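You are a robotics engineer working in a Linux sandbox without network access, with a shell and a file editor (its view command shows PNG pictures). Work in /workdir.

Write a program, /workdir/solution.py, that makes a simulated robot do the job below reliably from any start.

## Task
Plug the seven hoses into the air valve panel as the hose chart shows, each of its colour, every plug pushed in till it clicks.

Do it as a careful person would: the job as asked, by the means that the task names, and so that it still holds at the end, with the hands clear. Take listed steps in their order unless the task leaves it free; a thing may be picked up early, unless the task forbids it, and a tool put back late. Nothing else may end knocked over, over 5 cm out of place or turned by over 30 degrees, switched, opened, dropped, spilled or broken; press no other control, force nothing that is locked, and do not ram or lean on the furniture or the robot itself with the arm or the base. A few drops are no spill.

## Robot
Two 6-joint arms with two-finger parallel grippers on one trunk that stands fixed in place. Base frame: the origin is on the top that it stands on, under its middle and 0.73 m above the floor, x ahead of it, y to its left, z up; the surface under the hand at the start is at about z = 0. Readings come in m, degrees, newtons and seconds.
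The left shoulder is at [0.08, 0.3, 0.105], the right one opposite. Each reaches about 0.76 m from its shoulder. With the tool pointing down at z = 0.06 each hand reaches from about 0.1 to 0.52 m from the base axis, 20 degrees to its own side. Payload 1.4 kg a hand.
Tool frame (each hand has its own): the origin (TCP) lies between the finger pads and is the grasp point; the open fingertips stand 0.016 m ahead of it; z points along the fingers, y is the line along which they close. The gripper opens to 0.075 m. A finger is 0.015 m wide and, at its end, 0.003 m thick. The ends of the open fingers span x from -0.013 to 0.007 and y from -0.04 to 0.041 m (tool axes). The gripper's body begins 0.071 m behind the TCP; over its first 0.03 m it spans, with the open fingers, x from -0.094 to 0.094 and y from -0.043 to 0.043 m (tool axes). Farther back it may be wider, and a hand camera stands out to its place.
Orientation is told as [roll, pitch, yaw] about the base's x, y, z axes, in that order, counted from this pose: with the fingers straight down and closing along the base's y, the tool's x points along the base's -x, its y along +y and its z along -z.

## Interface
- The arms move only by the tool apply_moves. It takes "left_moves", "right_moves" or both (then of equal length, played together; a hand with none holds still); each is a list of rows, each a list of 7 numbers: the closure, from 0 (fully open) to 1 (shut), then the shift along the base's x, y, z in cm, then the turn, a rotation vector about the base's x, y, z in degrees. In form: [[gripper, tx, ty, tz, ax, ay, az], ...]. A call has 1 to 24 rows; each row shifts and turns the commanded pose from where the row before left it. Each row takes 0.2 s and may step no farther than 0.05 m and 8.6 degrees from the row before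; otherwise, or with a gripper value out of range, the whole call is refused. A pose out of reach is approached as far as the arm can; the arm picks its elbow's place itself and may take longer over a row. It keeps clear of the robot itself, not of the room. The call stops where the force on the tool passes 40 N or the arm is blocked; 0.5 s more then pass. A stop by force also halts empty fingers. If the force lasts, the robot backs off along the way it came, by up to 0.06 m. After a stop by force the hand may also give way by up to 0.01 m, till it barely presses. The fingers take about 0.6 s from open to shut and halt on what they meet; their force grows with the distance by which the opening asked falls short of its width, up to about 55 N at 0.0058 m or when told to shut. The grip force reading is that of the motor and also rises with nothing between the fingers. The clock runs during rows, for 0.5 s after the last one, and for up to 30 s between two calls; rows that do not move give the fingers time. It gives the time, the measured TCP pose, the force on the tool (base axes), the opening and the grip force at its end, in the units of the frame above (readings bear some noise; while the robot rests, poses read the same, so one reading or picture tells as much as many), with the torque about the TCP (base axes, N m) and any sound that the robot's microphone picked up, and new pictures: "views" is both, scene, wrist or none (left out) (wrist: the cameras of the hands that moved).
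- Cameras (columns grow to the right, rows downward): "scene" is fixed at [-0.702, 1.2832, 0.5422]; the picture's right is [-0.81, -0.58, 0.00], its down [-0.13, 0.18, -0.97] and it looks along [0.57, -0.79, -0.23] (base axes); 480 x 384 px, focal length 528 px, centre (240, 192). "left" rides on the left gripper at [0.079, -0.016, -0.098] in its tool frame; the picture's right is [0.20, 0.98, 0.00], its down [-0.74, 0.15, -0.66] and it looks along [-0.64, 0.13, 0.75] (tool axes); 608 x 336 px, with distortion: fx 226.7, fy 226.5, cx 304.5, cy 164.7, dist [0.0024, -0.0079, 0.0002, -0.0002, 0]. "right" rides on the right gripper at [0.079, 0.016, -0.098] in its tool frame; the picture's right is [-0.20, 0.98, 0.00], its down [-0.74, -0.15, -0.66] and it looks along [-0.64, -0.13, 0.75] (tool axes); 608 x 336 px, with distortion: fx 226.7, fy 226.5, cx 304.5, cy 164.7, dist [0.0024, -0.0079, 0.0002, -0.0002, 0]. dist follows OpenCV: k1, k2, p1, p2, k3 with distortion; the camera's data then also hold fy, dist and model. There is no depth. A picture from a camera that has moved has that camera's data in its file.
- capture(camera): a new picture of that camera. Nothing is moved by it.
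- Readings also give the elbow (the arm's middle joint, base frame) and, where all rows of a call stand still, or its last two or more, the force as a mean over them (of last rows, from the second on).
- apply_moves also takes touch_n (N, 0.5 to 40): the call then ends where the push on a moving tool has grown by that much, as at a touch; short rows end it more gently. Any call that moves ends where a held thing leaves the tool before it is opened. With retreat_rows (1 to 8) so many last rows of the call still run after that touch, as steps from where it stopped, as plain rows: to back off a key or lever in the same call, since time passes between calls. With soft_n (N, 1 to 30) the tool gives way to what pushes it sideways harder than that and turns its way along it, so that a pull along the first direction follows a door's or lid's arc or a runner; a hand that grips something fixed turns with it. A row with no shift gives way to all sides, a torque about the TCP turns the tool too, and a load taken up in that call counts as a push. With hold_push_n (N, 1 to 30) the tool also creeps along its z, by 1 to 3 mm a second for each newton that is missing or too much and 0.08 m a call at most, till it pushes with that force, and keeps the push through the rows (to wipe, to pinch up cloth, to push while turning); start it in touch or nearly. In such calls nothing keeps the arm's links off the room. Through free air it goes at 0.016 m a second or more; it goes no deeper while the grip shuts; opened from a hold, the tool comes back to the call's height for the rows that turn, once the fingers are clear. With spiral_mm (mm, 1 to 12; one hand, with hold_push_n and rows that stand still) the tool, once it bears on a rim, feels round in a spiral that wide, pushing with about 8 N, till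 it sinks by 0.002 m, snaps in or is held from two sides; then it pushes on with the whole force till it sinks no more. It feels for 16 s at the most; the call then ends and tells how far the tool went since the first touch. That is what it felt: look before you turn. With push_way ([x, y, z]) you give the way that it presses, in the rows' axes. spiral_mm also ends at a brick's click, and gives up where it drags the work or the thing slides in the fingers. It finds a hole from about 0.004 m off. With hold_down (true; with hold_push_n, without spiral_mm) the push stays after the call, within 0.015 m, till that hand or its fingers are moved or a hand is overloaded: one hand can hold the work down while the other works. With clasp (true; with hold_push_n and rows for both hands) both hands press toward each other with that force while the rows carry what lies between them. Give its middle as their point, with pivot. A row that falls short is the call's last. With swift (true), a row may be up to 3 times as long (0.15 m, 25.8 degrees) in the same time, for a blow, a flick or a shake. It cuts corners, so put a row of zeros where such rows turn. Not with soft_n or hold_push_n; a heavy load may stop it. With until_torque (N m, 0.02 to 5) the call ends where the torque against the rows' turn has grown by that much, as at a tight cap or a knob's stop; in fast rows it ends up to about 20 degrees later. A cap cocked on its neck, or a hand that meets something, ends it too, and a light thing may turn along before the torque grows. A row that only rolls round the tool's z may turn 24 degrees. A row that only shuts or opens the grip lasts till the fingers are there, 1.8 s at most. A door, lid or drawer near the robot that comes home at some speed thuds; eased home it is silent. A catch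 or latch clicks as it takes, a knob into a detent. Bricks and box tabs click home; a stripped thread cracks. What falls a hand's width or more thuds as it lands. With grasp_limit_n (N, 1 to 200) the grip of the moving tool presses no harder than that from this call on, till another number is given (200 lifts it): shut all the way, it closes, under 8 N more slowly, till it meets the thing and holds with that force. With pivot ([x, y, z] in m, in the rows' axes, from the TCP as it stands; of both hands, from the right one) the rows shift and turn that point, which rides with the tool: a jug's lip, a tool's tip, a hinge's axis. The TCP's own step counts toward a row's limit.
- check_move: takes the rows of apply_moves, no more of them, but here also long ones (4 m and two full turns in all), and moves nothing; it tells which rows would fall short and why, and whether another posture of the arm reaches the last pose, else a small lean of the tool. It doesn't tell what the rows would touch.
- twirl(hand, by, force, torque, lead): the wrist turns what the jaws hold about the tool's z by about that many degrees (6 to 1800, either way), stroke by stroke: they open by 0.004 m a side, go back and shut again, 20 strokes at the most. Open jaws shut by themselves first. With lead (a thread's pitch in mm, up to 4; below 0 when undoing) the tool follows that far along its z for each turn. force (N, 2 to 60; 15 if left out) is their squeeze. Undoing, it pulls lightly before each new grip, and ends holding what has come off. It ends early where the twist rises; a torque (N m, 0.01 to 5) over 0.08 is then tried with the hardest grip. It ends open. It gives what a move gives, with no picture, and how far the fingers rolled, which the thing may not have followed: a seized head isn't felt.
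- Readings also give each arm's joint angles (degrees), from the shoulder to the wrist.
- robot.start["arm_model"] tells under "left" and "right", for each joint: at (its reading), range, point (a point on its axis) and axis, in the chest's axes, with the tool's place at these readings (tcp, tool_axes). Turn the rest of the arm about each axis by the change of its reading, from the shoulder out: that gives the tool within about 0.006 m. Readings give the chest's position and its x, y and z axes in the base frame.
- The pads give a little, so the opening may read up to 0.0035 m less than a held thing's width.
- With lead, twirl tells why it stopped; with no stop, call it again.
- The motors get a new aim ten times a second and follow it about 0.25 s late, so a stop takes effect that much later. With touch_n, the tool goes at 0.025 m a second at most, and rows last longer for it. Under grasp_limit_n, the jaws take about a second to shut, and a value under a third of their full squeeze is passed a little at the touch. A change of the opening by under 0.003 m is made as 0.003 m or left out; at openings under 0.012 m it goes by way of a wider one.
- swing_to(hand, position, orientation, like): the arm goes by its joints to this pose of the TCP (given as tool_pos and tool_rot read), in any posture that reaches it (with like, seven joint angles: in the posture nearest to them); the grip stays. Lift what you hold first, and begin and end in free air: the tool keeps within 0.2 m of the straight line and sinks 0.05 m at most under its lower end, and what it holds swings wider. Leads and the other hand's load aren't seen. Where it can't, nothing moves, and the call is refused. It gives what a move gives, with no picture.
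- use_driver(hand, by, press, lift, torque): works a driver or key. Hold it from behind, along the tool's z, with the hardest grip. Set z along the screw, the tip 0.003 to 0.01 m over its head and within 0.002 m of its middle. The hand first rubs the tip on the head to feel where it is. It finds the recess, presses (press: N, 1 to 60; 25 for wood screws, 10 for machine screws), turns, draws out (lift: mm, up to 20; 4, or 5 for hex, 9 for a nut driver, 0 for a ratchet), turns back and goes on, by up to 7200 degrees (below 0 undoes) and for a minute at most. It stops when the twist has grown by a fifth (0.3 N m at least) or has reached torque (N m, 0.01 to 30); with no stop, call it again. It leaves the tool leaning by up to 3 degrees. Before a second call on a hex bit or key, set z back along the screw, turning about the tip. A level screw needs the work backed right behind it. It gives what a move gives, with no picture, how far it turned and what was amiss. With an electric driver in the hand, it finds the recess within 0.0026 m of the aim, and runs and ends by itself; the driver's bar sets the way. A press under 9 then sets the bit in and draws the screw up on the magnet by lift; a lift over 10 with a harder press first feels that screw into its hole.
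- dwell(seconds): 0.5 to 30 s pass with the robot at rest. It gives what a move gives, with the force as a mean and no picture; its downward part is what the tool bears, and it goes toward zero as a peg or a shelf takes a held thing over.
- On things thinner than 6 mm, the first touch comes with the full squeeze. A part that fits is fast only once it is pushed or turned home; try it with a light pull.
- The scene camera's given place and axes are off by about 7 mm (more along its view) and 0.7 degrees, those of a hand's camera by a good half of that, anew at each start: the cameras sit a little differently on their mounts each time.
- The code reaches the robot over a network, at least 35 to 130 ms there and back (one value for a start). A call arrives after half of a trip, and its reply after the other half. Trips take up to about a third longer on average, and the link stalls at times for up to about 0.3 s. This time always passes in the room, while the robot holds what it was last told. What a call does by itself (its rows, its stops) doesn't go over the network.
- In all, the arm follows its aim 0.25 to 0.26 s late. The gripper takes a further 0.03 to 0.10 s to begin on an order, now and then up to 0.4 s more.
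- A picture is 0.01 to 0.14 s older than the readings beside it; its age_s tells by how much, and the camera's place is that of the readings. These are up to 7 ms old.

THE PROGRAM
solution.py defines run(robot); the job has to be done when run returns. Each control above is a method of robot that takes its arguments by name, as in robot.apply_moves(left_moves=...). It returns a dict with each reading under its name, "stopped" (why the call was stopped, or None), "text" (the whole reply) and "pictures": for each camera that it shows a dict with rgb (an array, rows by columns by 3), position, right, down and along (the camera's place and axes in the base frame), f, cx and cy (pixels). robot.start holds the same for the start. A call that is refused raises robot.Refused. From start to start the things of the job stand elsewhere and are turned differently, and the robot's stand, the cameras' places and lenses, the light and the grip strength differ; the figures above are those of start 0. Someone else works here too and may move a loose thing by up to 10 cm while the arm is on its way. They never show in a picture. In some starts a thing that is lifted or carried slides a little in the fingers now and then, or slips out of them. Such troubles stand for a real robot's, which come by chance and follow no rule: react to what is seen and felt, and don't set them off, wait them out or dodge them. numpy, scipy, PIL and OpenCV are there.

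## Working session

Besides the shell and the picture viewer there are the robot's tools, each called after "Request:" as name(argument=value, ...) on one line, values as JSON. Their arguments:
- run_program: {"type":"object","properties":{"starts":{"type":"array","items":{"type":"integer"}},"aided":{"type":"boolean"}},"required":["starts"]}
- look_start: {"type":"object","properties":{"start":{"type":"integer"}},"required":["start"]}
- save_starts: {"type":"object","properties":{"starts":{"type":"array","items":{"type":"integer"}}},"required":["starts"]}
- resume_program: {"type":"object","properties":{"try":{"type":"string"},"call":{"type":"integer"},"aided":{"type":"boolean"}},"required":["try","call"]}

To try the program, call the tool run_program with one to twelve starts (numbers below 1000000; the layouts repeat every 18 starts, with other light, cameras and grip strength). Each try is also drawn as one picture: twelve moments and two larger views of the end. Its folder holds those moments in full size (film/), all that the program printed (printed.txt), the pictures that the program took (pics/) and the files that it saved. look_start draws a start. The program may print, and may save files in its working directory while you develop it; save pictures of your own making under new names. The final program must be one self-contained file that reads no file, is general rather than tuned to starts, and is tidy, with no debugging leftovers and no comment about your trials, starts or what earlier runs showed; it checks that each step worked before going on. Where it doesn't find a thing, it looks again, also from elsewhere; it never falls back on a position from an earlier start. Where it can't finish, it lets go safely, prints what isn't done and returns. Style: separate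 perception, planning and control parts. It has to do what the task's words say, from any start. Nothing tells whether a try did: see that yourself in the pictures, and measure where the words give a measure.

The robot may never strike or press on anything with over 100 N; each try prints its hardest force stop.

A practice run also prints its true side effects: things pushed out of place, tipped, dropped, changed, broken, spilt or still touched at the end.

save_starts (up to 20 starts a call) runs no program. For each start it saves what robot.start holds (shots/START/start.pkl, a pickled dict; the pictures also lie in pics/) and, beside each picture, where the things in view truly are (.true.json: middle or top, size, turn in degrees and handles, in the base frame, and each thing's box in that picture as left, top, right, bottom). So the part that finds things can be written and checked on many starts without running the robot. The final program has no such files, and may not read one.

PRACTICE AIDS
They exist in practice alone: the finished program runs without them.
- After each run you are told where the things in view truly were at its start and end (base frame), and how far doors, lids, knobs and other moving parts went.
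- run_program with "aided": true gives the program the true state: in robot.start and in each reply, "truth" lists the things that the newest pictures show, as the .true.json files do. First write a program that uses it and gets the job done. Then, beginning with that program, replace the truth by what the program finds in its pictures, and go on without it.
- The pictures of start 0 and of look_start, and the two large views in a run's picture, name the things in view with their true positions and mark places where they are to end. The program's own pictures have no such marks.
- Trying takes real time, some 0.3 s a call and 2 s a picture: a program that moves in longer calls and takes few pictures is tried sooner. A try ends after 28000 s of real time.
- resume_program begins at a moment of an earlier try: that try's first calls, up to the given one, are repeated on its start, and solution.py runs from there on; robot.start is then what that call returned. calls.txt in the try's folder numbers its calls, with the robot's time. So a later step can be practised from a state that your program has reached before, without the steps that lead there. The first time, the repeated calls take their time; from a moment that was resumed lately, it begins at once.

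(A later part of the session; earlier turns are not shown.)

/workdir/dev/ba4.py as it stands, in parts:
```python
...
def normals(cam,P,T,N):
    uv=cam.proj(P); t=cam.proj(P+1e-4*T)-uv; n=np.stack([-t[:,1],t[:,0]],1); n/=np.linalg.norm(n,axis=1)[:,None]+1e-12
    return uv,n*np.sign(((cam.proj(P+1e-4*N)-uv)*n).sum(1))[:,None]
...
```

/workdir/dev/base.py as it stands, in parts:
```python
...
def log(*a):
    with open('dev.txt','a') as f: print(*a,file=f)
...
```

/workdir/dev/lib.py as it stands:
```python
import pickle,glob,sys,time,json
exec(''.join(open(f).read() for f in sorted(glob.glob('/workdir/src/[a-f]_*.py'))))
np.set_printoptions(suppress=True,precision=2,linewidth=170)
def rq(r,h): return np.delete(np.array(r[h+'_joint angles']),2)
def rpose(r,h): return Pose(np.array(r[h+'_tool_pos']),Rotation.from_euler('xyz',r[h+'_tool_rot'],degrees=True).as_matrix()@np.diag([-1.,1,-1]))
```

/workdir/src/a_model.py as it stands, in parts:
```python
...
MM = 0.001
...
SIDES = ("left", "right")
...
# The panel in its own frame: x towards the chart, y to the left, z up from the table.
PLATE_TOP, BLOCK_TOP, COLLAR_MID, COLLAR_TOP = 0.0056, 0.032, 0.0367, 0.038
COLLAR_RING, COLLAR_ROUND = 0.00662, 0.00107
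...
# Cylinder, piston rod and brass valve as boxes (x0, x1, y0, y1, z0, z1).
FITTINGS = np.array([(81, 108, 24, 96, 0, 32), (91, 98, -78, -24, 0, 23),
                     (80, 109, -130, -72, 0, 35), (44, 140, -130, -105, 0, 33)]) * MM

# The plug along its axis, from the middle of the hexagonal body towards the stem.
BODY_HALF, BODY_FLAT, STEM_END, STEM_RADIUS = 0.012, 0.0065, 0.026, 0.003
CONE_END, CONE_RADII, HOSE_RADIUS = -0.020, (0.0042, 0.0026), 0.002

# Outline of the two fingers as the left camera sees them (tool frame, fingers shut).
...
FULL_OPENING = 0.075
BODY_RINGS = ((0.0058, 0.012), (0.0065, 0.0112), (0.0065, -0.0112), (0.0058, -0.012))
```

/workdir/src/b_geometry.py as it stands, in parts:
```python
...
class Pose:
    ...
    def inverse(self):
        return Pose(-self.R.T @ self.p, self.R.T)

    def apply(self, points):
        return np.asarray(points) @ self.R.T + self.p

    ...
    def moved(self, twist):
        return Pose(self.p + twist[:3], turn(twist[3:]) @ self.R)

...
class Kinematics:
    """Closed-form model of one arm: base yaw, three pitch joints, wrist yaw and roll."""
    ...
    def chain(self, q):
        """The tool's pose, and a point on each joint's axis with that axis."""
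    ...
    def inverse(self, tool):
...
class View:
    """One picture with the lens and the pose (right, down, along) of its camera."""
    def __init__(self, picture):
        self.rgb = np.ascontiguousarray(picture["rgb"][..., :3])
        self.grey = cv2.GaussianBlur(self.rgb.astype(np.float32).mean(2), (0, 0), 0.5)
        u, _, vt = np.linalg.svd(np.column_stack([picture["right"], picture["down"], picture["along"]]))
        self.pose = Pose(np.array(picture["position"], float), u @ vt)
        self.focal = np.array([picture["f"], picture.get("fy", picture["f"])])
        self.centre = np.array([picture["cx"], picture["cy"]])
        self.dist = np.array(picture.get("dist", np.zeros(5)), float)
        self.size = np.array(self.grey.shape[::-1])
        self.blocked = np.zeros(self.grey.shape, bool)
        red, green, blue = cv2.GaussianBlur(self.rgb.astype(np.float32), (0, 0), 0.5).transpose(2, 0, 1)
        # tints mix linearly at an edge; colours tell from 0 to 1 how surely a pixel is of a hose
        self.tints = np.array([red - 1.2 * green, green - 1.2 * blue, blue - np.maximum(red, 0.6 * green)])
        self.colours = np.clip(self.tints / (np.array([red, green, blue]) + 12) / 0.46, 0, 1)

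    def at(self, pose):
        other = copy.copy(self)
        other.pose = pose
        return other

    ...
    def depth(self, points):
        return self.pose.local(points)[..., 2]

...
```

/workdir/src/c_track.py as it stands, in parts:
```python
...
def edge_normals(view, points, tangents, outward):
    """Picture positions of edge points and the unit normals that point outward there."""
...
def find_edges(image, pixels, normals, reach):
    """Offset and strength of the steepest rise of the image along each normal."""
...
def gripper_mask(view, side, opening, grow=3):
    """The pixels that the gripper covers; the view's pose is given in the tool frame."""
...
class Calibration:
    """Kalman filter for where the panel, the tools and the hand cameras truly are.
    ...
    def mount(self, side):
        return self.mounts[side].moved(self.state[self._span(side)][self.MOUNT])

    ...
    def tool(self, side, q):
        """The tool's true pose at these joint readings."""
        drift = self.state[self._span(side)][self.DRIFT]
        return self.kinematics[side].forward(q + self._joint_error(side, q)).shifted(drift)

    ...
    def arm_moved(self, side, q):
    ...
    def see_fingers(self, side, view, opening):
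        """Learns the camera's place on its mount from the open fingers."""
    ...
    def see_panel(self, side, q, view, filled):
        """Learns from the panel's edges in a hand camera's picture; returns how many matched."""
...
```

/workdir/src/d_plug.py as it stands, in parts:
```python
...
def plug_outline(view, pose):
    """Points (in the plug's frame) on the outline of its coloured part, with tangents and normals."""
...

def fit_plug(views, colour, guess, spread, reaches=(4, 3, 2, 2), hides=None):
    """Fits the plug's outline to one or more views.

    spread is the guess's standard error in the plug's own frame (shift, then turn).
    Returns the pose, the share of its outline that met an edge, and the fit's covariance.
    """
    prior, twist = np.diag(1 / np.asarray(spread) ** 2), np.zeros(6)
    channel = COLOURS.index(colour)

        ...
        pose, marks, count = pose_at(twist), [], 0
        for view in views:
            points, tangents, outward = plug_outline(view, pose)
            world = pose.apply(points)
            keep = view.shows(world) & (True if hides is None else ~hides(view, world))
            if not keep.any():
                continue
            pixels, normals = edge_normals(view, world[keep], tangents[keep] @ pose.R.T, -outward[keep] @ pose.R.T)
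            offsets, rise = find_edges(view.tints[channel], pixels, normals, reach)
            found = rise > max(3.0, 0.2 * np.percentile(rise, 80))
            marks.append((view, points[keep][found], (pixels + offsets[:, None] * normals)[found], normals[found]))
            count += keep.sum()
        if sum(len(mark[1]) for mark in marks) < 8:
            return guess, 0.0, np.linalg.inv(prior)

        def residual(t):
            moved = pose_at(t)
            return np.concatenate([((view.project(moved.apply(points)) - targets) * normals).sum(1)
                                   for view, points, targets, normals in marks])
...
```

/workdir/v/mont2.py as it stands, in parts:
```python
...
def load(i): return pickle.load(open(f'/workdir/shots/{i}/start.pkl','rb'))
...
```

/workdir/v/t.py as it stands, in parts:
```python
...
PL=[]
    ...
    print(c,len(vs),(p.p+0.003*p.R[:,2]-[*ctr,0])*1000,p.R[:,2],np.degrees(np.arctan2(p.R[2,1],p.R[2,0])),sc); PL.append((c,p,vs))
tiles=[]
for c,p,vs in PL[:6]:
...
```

View /workdir/v/a.png

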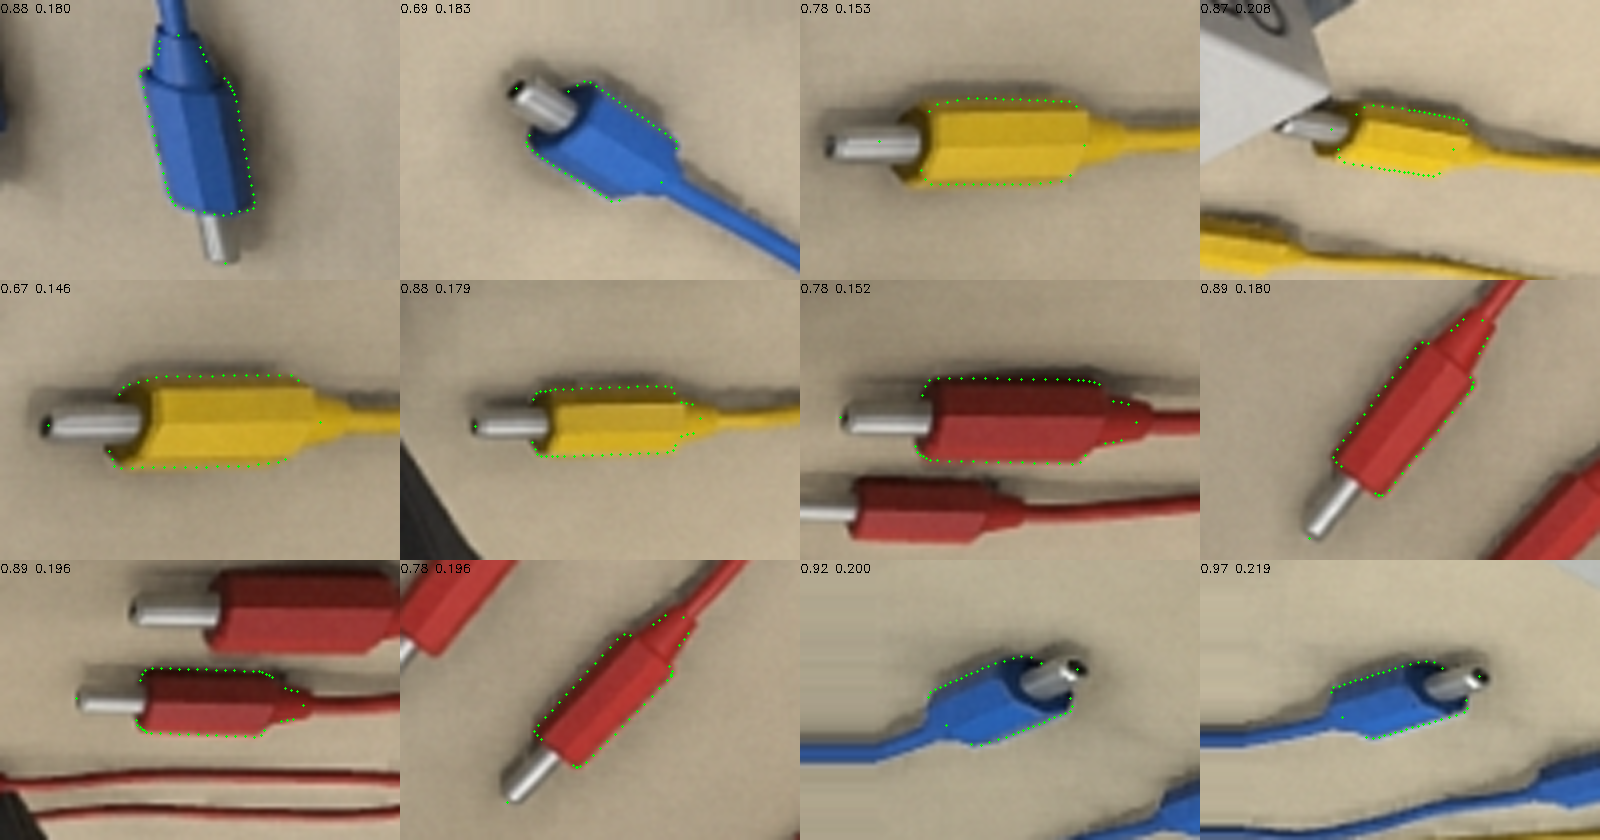

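```bash
cd /workdir; python3 - <<'E'
s=open('src/b_geometry.py').read()
a=s.index('        # tints mix'); b=s.index('    def at(self')
s=s[:a]+'''        tints = np.array([red - 1.2 * green, green - 1.2 * blue, blue - np.maximum(red, 0.6 * green)])
        # From 0 to 1, how surely a pixel has each of the hoses' colours.
        self.colours = np.clip(tints / (np.array([red, green, blue]) + 12) / 0.42, 0, 1)

'''+s[b:]
open('src/b_geometry.py','w').write(s)
s=open('src/d_plug.py').read()
s=s.replace('''            offsets, rise = find_edges(view.tints[channel], pixels, normals, reach)
            found = rise > max(3.0, 0.2 * np.percentile(rise, 80))
''','''            offsets, rise = find_edges(view.colours[channel], pixels, normals, reach)
            offsets += colour_midpoints(view, pixels + offsets[:, None] * normals, normals)
            found = rise > 0.1
''')
s=s.replace('''def fit_plug(''','''def colour_midpoints(view, pixels, normals):
    """How far along each normal the colour is half way between those on both sides of an edge."""
    steps = np.arange(-2, 2.01, 0.5)
    line = (pixels[:, None] + steps[:, None] * normals[:, None]).astype(np.float32)
    profile = cv2.remap(view.rgb, line[..., 0], line[..., 1], cv2.INTER_LINEAR,
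                        borderMode=cv2.BORDER_REPLICATE).astype(float)
    across = profile[:, -1] - profile[:, 0]
    share = ((profile - profile[:, :1]) * across[:, None]).sum(2) / ((across ** 2).sum(1)[:, None] + 1)
    return np.clip(2.25 - 0.5 * np.clip(share, 0, 1).sum(1), -1, 1)


def fit_plug(''')
open('src/d_plug.py','w').write(s)
s=open('v/t.py').read()
a=s.index('tiles=[]')
s=s[:a]+'''
from scipy.optimize import minimize
def setd(x):
    global BODY_RINGS,CONE_RADII,BODY_HALF
    f,h,ch,c0,c1=x/1000; BODY_RINGS=((f-ch,h),(f,h-ch),(f,ch-h),(f-ch,-h)); CONE_RADII=(c0,c1); BODY_HALF=h
def cost(x):
    setd(x); tot=[]
    for c,p,vs in PL:
        if len(vs)<3: continue
        p1,sc,C=fit_plug(vs,c,p,[.002]*3+[.05,.05,.3],(2,2))
        for v in sorted(vs,key=lambda v:v.depth(p.p))[:3]:
            a,t,o=plug_outline(v,p1); px,n=edge_normals(v,p1.apply(a),t@p1.R.T,-o@p1.R.T); off,rise=find_edges(v.colours[COLOURS.index(c)],px,n,2); off+=colour_midpoints(v,px+off[:,None]*n,n)
            e=off*v.depth(p.p)/0.2267; kind=np.where(a[:,2]<-BODY_HALF-1e-4,3,np.where(np.abs(t[:,2])>0.9,0,np.where(a[:,2]>0,1,2)))
            tot.append(np.c_[kind,e][rise>0.1])
    tot=np.vstack(tot); return [(round(float(np.median(tot[tot[:,0]==k,1])),2),round(float(np.median(np.abs(tot[tot[:,0]==k,1]))),2)) for k in range(4)]
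for x in ([6.5,12,.8,4.2,2.6],[6.5,12,.4,4.5,2.8],[6.3,12,.8,4.5,2.8],[6.5,11.7,.8,4.5,2.8],[6.5,12.3,.8,4.8,2.8]): print(x,cost(np.array(x)))
'''
open('v/t2.py','w').write(s)
E
python3 v/t2.py
```

```text
blue 5 [-0.06  0.92  5.3 ] [ 0.05 -1.    0.01] 14.415402734795562 0.7424242424242424
yellow 3 [0.36 0.91 5.07] [ 0.18 -0.98  0.08] -7.678114706753922 0.9224137931034483
yellow 5 [1.68 1.01 4.04] [ 0.23 -0.97  0.01] -2.3295848791776956 0.8053097345132744
red 7 [ 0.46 -0.03  4.96] [-0.13 -0.99 -0.  ] -18.715186836730993 0.8068965517241379
red 5 [ 0.93 -0.31  4.85] [-0.12 -0.99 -0.01] -32.00195282165826 0.8165137614678899
blue 3 [-1.22  0.04  3.94] [0.01 1.   0.01] 9.141834607820781 0.956140350877193
blue 3 [-1.7   1.24  4.68] [-0.01  1.    0.02] -43.371954042217666 0.9734513274336283
yellow 0 [0. 0. 5.] [0.2  0.98 0.  ] 0.0 0.0
[6.5, 12, 0.8, 4.2, 2.6] [(0.16, 0.21), (-0.03, 0.29), (-0.06, 0.23), (-0.85, 0.85)]
[6.5, 12, 0.4, 4.5, 2.8] [(0.15, 0.21), (0.06, 0.29), (0.02, 0.21), (-0.64, 0.64)]
[6.3, 12, 0.8, 4.5, 2.8] [(-0.04, 0.16), (-0.14, 0.27), (-0.26, 0.28), (-0.56, 0.56)]
[6.5, 11.7, 0.8, 4.5, 2.8] [(0.16, 0.2), (-0.09, 0.31), (-0.15, 0.22), (-0.64, 0.64)]
[6.5, 12.3, 0.8, 4.8, 2.8] [(0.15, 0.21), (0.07, 0.26), (0.03, 0.2), (-0.54, 0.54)]
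```

```bash
cd /workdir; python3 - <<'E'
s=open('src/a_model.py').read()
s=s.replace('0.0056, 0.032, 0.0367, 0.038','0.0074, 0.0338, 0.0385, 0.0397')
s=s.replace('''BODY_HALF, BODY_FLAT, STEM_END, STEM_RADIUS = 0.012, 0.0065, 0.026, 0.003
CONE_END, CONE_RADII, HOSE_RADIUS = -0.020, (0.0042, 0.0026), 0.002
''','''BODY_HALF, BODY_FLAT, STEM_END, STEM_RADIUS = 0.0122, 0.00635, 0.0262, 0.003
BODY_RINGS = ((0.0057, BODY_HALF), (BODY_FLAT, 0.0116), (BODY_FLAT, -0.0116), (0.0057, -BODY_HALF))
CONE_END, CONE_RADII, HOSE_RADIUS = -0.020, (0.005, 0.0033), 0.002
''')
s=s[:s.rindex('BODY_RINGS = ((0.0058')]
s=s.replace('''(81, 108, 24, 96, 0, 32), (91, 98, -78, -24, 0, 23),
                     (80, 109, -130, -72, 0, 35), (44, 140, -130, -105, 0, 33)''','''(81, 108, 24, 96, 0, 33), (91, 98, -78, -24, 0, 24),
                     (80, 109, -130, -72, 0, 36), (44, 140, -130, -105, 0, 34)''')
open('src/a_model.py','w').write(s)
E
cat > v/t2.py <<'E'
exec(open('dev/lib.py').read())
import re
s=pickle.load(open('shots/2/start.pkl','rb'))
kin={h:Kinematics(h,s['arm_model'][h],s['chest position']) for h in SIDES}
for run in ('004_start2','004_start20'):
  L=pickle.load(open(f'runs/{run}/log.pkl','rb'))
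  lines=[l for l in open(f'runs/{run}/printed.txt') if ' err ' in l]
  A=[];B=[]
  for l,(tag,r) in list(zip(lines,L)):
    h=l.split()[1]; a=re.findall(r'\[([^\]]*)\]',l); e=np.array(a[0].split(),float)/1000; rv=np.radians(np.array(a[1].split(),float))
    P=rpose(r,h); k=kin[h]; q=k.inverse(P); qc=k.inverse(P.moved(-np.r_[e,rv]))
    _,at,ax=k.chain(q); tau=np.cross(ax,P.p-at)@r[h+'_contact_force']+ax@r[h+'_moment']
    A.append(np.radians(q-qc)); B.append(tau)
  A=np.array(A);B=np.array(B)
  print('kp',(A*B).sum(0)/(A*A).sum(0),'corr',[round(np.corrcoef(A[:,j],B[:,j])[0,1],2) for j in range(6)],'tau sd',B.std(0))
cal=Calibration(kin,{h:rpose(s,h).inverse()@View(s['pictures'][h]).pose for h in SIDES})
for h in SIDES: cal.see_fingers(h,View(s['pictures'][h]),0.075)
cal.state[:3]=0.365,0.025,0.01
for tag,r in pickle.load(open(f'runs/004_start2/log.pkl','rb')):
    for h,P in r['pictures'].items():
        v=View(P); q=kin[h].inverse(rpose(r,h)); cal.arm_moved(h,q); v.blocked=gripper_mask(v.at(cal.mount(h)),h,0.075); cal.see_panel(h,q,v,())
print(cal.state[:3],np.degrees(cal.state[3:15]))
for tag,r in pickle.load(open(f'runs/005_start2/log.pkl','rb')):
    if tag.startswith('touch'):
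        q=kin['left'].inverse(rpose(r,'left')); cal.arm_moved('left',q); T=cal.tool('left',q)
        print(tag,'z %.1f'%(T.p[2]*1000),'lean %.1f'%np.degrees(np.arcsin(T.R[2,0])),'corners',T.apply(np.array([(7.2,0,15),(-6,0,15),(-94,0,-66),(79,-17,-98)])*MM)[:,2]*1000)
E
python3 v/t2.py
```

```text
kp [ 31.8   -7.73  41.57 -24.61  -2.73   4.65] corr [np.float64(0.55), np.float64(-0.21), np.float64(0.83), np.float64(-0.53), np.float64(-0.31), np.float64(0.68)] tau sd [0.32 0.4  0.79 0.52 0.12 0.08]
kp [ 16.53  -6.69  47.89 -24.78  -0.36   4.61] corr [np.float64(0.44), np.float64(-0.22), np.float64(0.91), np.float64(-0.64), np.float64(-0.05), np.float64(0.68)] tau sd [0.28 0.4  0.86 0.58 0.09 0.09]
[ 0.37  0.02 -0.01] [ 0.85 -0.22 -0.04 -1.37  2.06  1.39  0.    0.04 -0.02  0.01 -0.01  0.  ]
touch0 z 16.9 lean -2.1 corners [  1.7    2.18  86.31 111.29]
touch-30 z 20.3 lean 32.1 corners [ 11.43   4.41  26.05 144.21]
touch-40 z 21.4 lean 40.3 corners [ 14.62   6.09  10.94 146.47]
touch-45 z 32.5 lean 45.9 corners [ 27.27  17.79  10.78 156.36]
touch-50 z 42.6 lean 51.7 corners [ 38.92  28.57   9.7  164.49]
touch-55 z 49.1 lean 55.2 corners [ 46.48  35.63   9.36 168.83]
touch30 z 18.0 lean -32.0 corners [  1.43   8.43 123.74  59.03]
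touch40 z 17.8 lean -41.2 corners [  1.75  10.45 129.36  39.24]
touch50 z 17.0 lean -52.4 corners [  2.1   12.55 131.7   14.17]
touch55 z 22.4 lean -55.4 corners [  7.92  18.78 137.22  13.03]
```

```bash
cd /workdir; ls; ls src dev runs; wc -l src/* dev/*.py
```

```text
dev
pics
runs
shots
solution.py
src
start0
v
dev:
ba.py
ba2.py
ba3.py
ba4.py
base.py
cam.py
e1.py
e2.py
e3.py
err1.py
fing.py
kin.py
lib.py

runs:
002_start1
003_start2
004_start2
004_start20
005_start2

src:
a_model.py
b_geometry.py
c_track.py
d_plug.py
   58 src/a_model.py
  214 src/b_geometry.py
  270 src/c_track.py
   88 src/d_plug.py
   48 dev/ba.py
   21 dev/ba2.py
   30 dev/ba3.py
   71 dev/ba4.py
   42 dev/base.py
   22 dev/cam.py
   20 dev/e1.py
   26 dev/e2.py
   26 dev/e3.py
   41 dev/err1.py
   60 dev/fing.py
   37 dev/kin.py
    5 dev/lib.py
 1079 total
```

```bash
cd /workdir; cat src/a_model.py src/b_geometry.py
```

```text
"""Plugs the seven air hoses into the valve panel as the hose chart shows.

Parts: the known shapes, geometry, perception, planning, control and the job.
Lengths are in metres, joint angles in degrees, other angles in radians.
"""
import copy
import math
from dataclasses import dataclass, field

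import cv2
import numpy as np
from scipy.ndimage import map_coordinates
from scipy.spatial import cKDTree
from scipy.spatial.transform import Rotation

# ======================================================================================
# Known shapes
# ======================================================================================

MM = 0.001
UP = np.array([0.0, 0.0, 1.0])
SIDES = ("left", "right")

# The hose chart: colour and the two sockets of each hose.
CHART = (("red", 11, 13), ("red", 12, 14), ("yellow", 5, 10), ("yellow", 7, 8),
         ("blue", 2, 9), ("blue", 1, 4), ("blue", 3, 6))
COLOURS = ("red", "yellow", "blue")

# The panel in its own frame: x towards the chart, y to the left, z up from the table.
PLATE_TOP, BLOCK_TOP, COLLAR_MID, COLLAR_TOP = 0.0074, 0.0338, 0.0385, 0.0397
COLLAR_RING, COLLAR_ROUND = 0.00662, 0.00107
SOCKETS = {n: np.array(xy) * MM for n, xy in {
    1: (-82, 42), 2: (-82, 0), 3: (-82, -42), 4: (-35, 135), 5: (10, 135), 6: (-35, -135),
    7: (10, -135), 8: (-2, 66), 9: (-20, 0), 10: (-2, -66), 11: (24, 22), 12: (24, -22),
    13: (95, 125), 14: (95, -5)}.items()}
BUTTONS = np.array([(-79, 132), (-79, -132)]) * MM
PLATE = np.array([-128.4, 131.6, -174.8, 174.8]) * MM
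BLOCKS = np.array([(-104.9, 27.8, 100.2, 162.2), (-104.9, 27.8, -162.2, -100.2),
                   (-42.9, 45.8, -89.6, 89.6), (-104.9, -52.3, -67.6, 67.6),
                   (71.7, 117.4, 95.3, 144.5), (71.7, 117.4, -24.5, 24.5)]) * MM
# Cylinder, piston rod and brass valve as boxes (x0, x1, y0, y1, z0, z1).
FITTINGS = np.array([(81, 108, 24, 96, 0, 33), (91, 98, -78, -24, 0, 24),
                     (80, 109, -130, -72, 0, 36), (44, 140, -130, -105, 0, 34)]) * MM

# The plug along its axis, from the middle of the hexagonal body towards the stem.
BODY_HALF, BODY_FLAT, STEM_END, STEM_RADIUS = 0.0122, 0.00635, 0.0262, 0.003
BODY_RINGS = ((0.0057, BODY_HALF), (BODY_FLAT, 0.0116), (BODY_FLAT, -0.0116), (0.0057, -BODY_HALF))
CONE_END, CONE_RADII, HOSE_RADIUS = -0.020, (0.005, 0.0033), 0.002

# Outline of the two fingers as the left camera sees them (tool frame, fingers shut).
# The right gripper is the mirror image.
FINGER_OUTLINES = (
    np.array([(-46.9, -1.2, -42.3), (-11.2, -0.1, 13.7), (6.8, 0.3, 16.2), (7.0, -2.6, 14.2),
              (7.2, -7.2, -12.1), (9.1, -23.7, -55.3), (9.2, -23.7, -63.0),
              (-10.4, -23.3, -63.4)]) * MM,
    np.array([(-44.6, 0.6, -37.3), (-5.5, 0.3, 14.7), (7.2, 0.3, 14.8), (7.2, 3.0, 14.5),
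              (7.2, 7.8, -11.9), (7.9, 22.7, -49.5), (8.2, 22.5, -71.7)]) * MM)
FULL_OPENING = 0.075


# ======================================================================================
# Geometry
# ======================================================================================

def unit(v):
    return v / np.maximum(np.linalg.norm(v, axis=-1, keepdims=True), 1e-12)


def turn(rotvec):
    return cv2.Rodrigues(np.asarray(rotvec, float))[0]


def turn_between(R_from, R_to):
    return Rotation.from_matrix(R_to @ R_from.T).as_rotvec()


def heading(angle):
    return np.array([math.cos(angle), math.sin(angle), 0.0])


def skew(v):
    return np.array([[0, -v[2], v[1]], [v[2], 0, -v[0]], [-v[1], v[0], 0]])


@dataclass
class Pose:
    p: np.ndarray
    R: np.ndarray

    def __matmul__(self, other):
        return Pose(self.p + self.R @ other.p, self.R @ other.R)

    def inverse(self):
        return Pose(-self.R.T @ self.p, self.R.T)

    def apply(self, points):
        return np.asarray(points) @ self.R.T + self.p

    def local(self, points):
        return (np.asarray(points) - self.p) @ self.R

    def shifted(self, shift):
        return Pose(self.p + shift, self.R)

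    def moved(self, twist):
        return Pose(self.p + twist[:3], turn(twist[3:]) @ self.R)

    def twist_to(self, other):
        return np.r_[other.p - self.p, turn_between(self.R, other.R)]


def box_distance(points, boxes):
    """Signed distance from each point to each box (x0, x1, y0, y1, z0, z1)."""
    gap = np.maximum(boxes[:, 0::2] - points[:, None], points[:, None] - boxes[:, 1::2])
    return np.linalg.norm(np.maximum(gap, 0), axis=2) + np.minimum(gap.max(2), 0)


def hidden_by(boxes, eye, points):
    """Which points lie behind one of the boxes, seen from the eye."""
    ray = points - eye
    ray = np.where(np.abs(ray) < 1e-9, 1e-9, ray)[:, None]
    near, far = (boxes[:, 0::2] - eye) / ray, (boxes[:, 1::2] - eye) / ray
    enter, leave = np.minimum(near, far).max(2), np.maximum(near, far).min(2)
    return ((enter < leave) & (enter < 1) & (leave > 0)).any(1)


def panel_boxes(shrink=0.0):
    """Everything solid on the panel, in its frame."""
    blocks = np.c_[BLOCKS, np.zeros(len(BLOCKS)), np.full(len(BLOCKS), BLOCK_TOP)]
    buttons = [(x - 0.014, x + 0.014, y - 0.014, y + 0.014, 0, BLOCK_TOP + 0.009)
               for x, y in BUTTONS]
    return np.vstack([blocks, FITTINGS, buttons]) + shrink * np.array([1, -1, 1, -1, 0, -1])


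class Kinematics:
    """Closed-form model of one arm: base yaw, three pitch joints, wrist yaw and roll."""

    UPPER, FORE, BEND, WRIST, HAND, ASIDE, SHOULDER = 0.264, 0.2522, 0.2402, 0.074, 0.1662, 0.044, 0.02

    def __init__(self, side, model, chest):
        self.sign = 1 if side == "left" else -1
        self.base = np.array(chest) + [model["point"][0][0], model["point"][0][1], model["point"][1][2]]
        self.low, self.high = np.delete(np.array(model["range"]), 2, axis=0).T

    def chain(self, q):
        """The tool's pose, and a point on each joint's axis with that axis."""
        a = np.radians(q)
        out = heading(-self.sign * a[0])
        across = np.array([-out[1], out[0], 0.0])

        def pitched(angle):
            return math.sin(angle) * out + math.cos(angle) * UP

        shoulder = self.base + self.SHOULDER * out
        elbow = shoulder + self.UPPER * pitched(a[1])
        wrist = elbow + self.FORE * pitched(a[1] + a[2] - self.BEND)
        pitch, yaw, roll = a[1] + a[2] + a[3], self.sign * (a[4] - math.pi / 2), -self.sign * a[5]
        hub = wrist + self.WRIST * pitched(pitch)
        x0 = pitched(pitch + math.pi / 2)
        z = math.cos(yaw) * pitched(pitch) + math.sin(yaw) * across
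        y0 = math.cos(yaw) * across - math.sin(yaw) * pitched(pitch)
        x = math.cos(roll) * x0 + math.sin(roll) * y0
        y = math.cos(roll) * y0 - math.sin(roll) * x0
        tool = Pose(hub + self.HAND * z + self.ASIDE * x, np.array([x, y, z]).T)
        axes = np.array([-self.sign * UP, across, across, across, -self.sign * x0, -self.sign * z])
        return tool, np.array([self.base, shoulder, elbow, wrist, hub, hub]), axes

    def forward(self, q):
        return self.chain(q)[0]

    def inverse(self, tool):
        x, z = tool.R[:, 0], tool.R[:, 2]
        hub = tool.p - self.HAND * z - self.ASIDE * x - self.base
        swing = math.atan2(hub[1], hub[0])
        out = heading(swing)
        across = np.array([-out[1], out[0], 0.0])
        pitch = math.atan2(z @ out, z[2]) % (2 * math.pi)
        yaw = math.asin(max(-1.0, min(1.0, z @ across)))
        r = math.hypot(hub[0], hub[1]) - self.SHOULDER - self.WRIST * math.sin(pitch)
        h = hub[2] - self.WRIST * math.cos(pitch)
        cos_elbow = (r * r + h * h - self.UPPER ** 2 - self.FORE ** 2) / (2 * self.UPPER * self.FORE)
        if abs(cos_elbow) >= 1:
            return None
        bend = math.acos(cos_elbow)
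        lift = math.atan2(r, h) - math.atan2(self.FORE * math.sin(bend), self.UPPER + self.FORE * cos_elbow)
        x0 = math.cos(pitch) * out - math.sin(pitch) * UP
        y0 = math.cos(yaw) * across - math.sin(yaw) * (math.sin(pitch) * out + math.cos(pitch) * UP)
        roll = math.atan2(x @ y0, x @ x0)
        elbow = bend + self.BEND
        return np.degrees([-self.sign * swing, lift, elbow, pitch - lift - elbow,
                           self.sign * yaw + math.pi / 2, -self.sign * roll])

    def margin(self, q):
        """Degrees to the nearest joint limit or to the stretched elbow."""
        if q is None:
            return -90.0
        return float(min((q - self.low).min(), (self.high - q).min(), q[2] - 26))

    def gravity_torques(self, q):
        tool, at, axes = self.chain(q)
        masses = ((1, 1.3, (at[1] + at[2]) / 2), (2, 1.0, (at[2] + at[3]) / 2),
                  (3, 0.45, (at[3] + at[4]) / 2), (4, 1.0, at[4] + 0.05 * tool.R[:, 2]))
        torques = np.zeros(6)
        for link, mass, centre in masses:
            lever = centre - at[:link + 1]
            torques[:link + 1] += 9.81 * mass * (lever[:, 0] * axes[:link + 1, 1]
                                                 - lever[:, 1] * axes[:link + 1, 0])
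        return torques


class View:
    """One picture with the lens and the pose (right, down, along) of its camera."""

    def __init__(self, picture):
        self.rgb = np.ascontiguousarray(picture["rgb"][..., :3])
        self.grey = cv2.GaussianBlur(self.rgb.astype(np.float32).mean(2), (0, 0), 0.5)
        u, _, vt = np.linalg.svd(np.column_stack([picture["right"], picture["down"], picture["along"]]))
        self.pose = Pose(np.array(picture["position"], float), u @ vt)
        self.focal = np.array([picture["f"], picture.get("fy", picture["f"])])
        self.centre = np.array([picture["cx"], picture["cy"]])
        self.dist = np.array(picture.get("dist", np.zeros(5)), float)
        self.size = np.array(self.grey.shape[::-1])
        self.blocked = np.zeros(self.grey.shape, bool)
        red, green, blue = cv2.GaussianBlur(self.rgb.astype(np.float32), (0, 0), 0.5).transpose(2, 0, 1)
        tints = np.array([red - 1.2 * green, green - 1.2 * blue, blue - np.maximum(red, 0.6 * green)])
        # From 0 to 1, how surely a pixel has each of the hoses' colours.
        self.colours = np.clip(tints / (np.array([red, green, blue]) + 12) / 0.42, 0, 1)

    def at(self, pose):
        other = copy.copy(self)
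        other.pose = pose
        return other

    def _distortion(self, x, y):
        k1, k2, p1, p2, k3 = self.dist
        r2 = np.minimum(x * x + y * y, 4.0)
        gain = r2 * (k1 + r2 * (k2 + r2 * k3))
        return (x * gain + 2 * p1 * x * y + p2 * (r2 + 2 * x * x),
                y * gain + 2 * p2 * x * y + p1 * (r2 + 2 * y * y))

    def project(self, points):
        local = self.pose.local(points)
        depth = np.maximum(local[..., 2], 1e-3)
        x, y = np.clip(local[..., 0] / depth, -20, 20), np.clip(local[..., 1] / depth, -20, 20)
        dx, dy = self._distortion(x, y)
        return np.stack([x + dx, y + dy], -1) * self.focal + self.centre

    def rays(self, pixels):
        seen = (np.asarray(pixels, float) - self.centre) / self.focal
        x, y = seen[..., 0], seen[..., 1]
        for _ in range(4):
            dx, dy = self._distortion(x, y)
            x, y = seen[..., 0] - dx, seen[..., 1] - dy
        return unit(np.stack([x, y, np.ones_like(x)], -1) @ self.pose.R.T)

    def on_level(self, pixels, z):
        rays = self.rays(pixels)
        return self.pose.p + rays * ((z - self.pose.p[2]) / np.minimum(rays[..., 2], -1e-3))[..., None]

    def depth(self, points):
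        return self.pose.local(points)[..., 2]

    def shows(self, points, border=3):
        """Which points lie in the picture and not behind the gripper."""
        pixels = self.project(points)
        inside = ((pixels >= border) & (pixels <= self.size - 1 - border)).all(-1)
        index = np.clip(np.rint(pixels), 0, self.size - 1).astype(int)
        return inside & (self.depth(points) > 0.02) & ~self.blocked[index[..., 1], index[..., 0]]

    def sample(self, image, points):
        pixels = self.project(points)
        return map_coordinates(image, [pixels[..., 1], pixels[..., 0]], order=1, mode="nearest")
```

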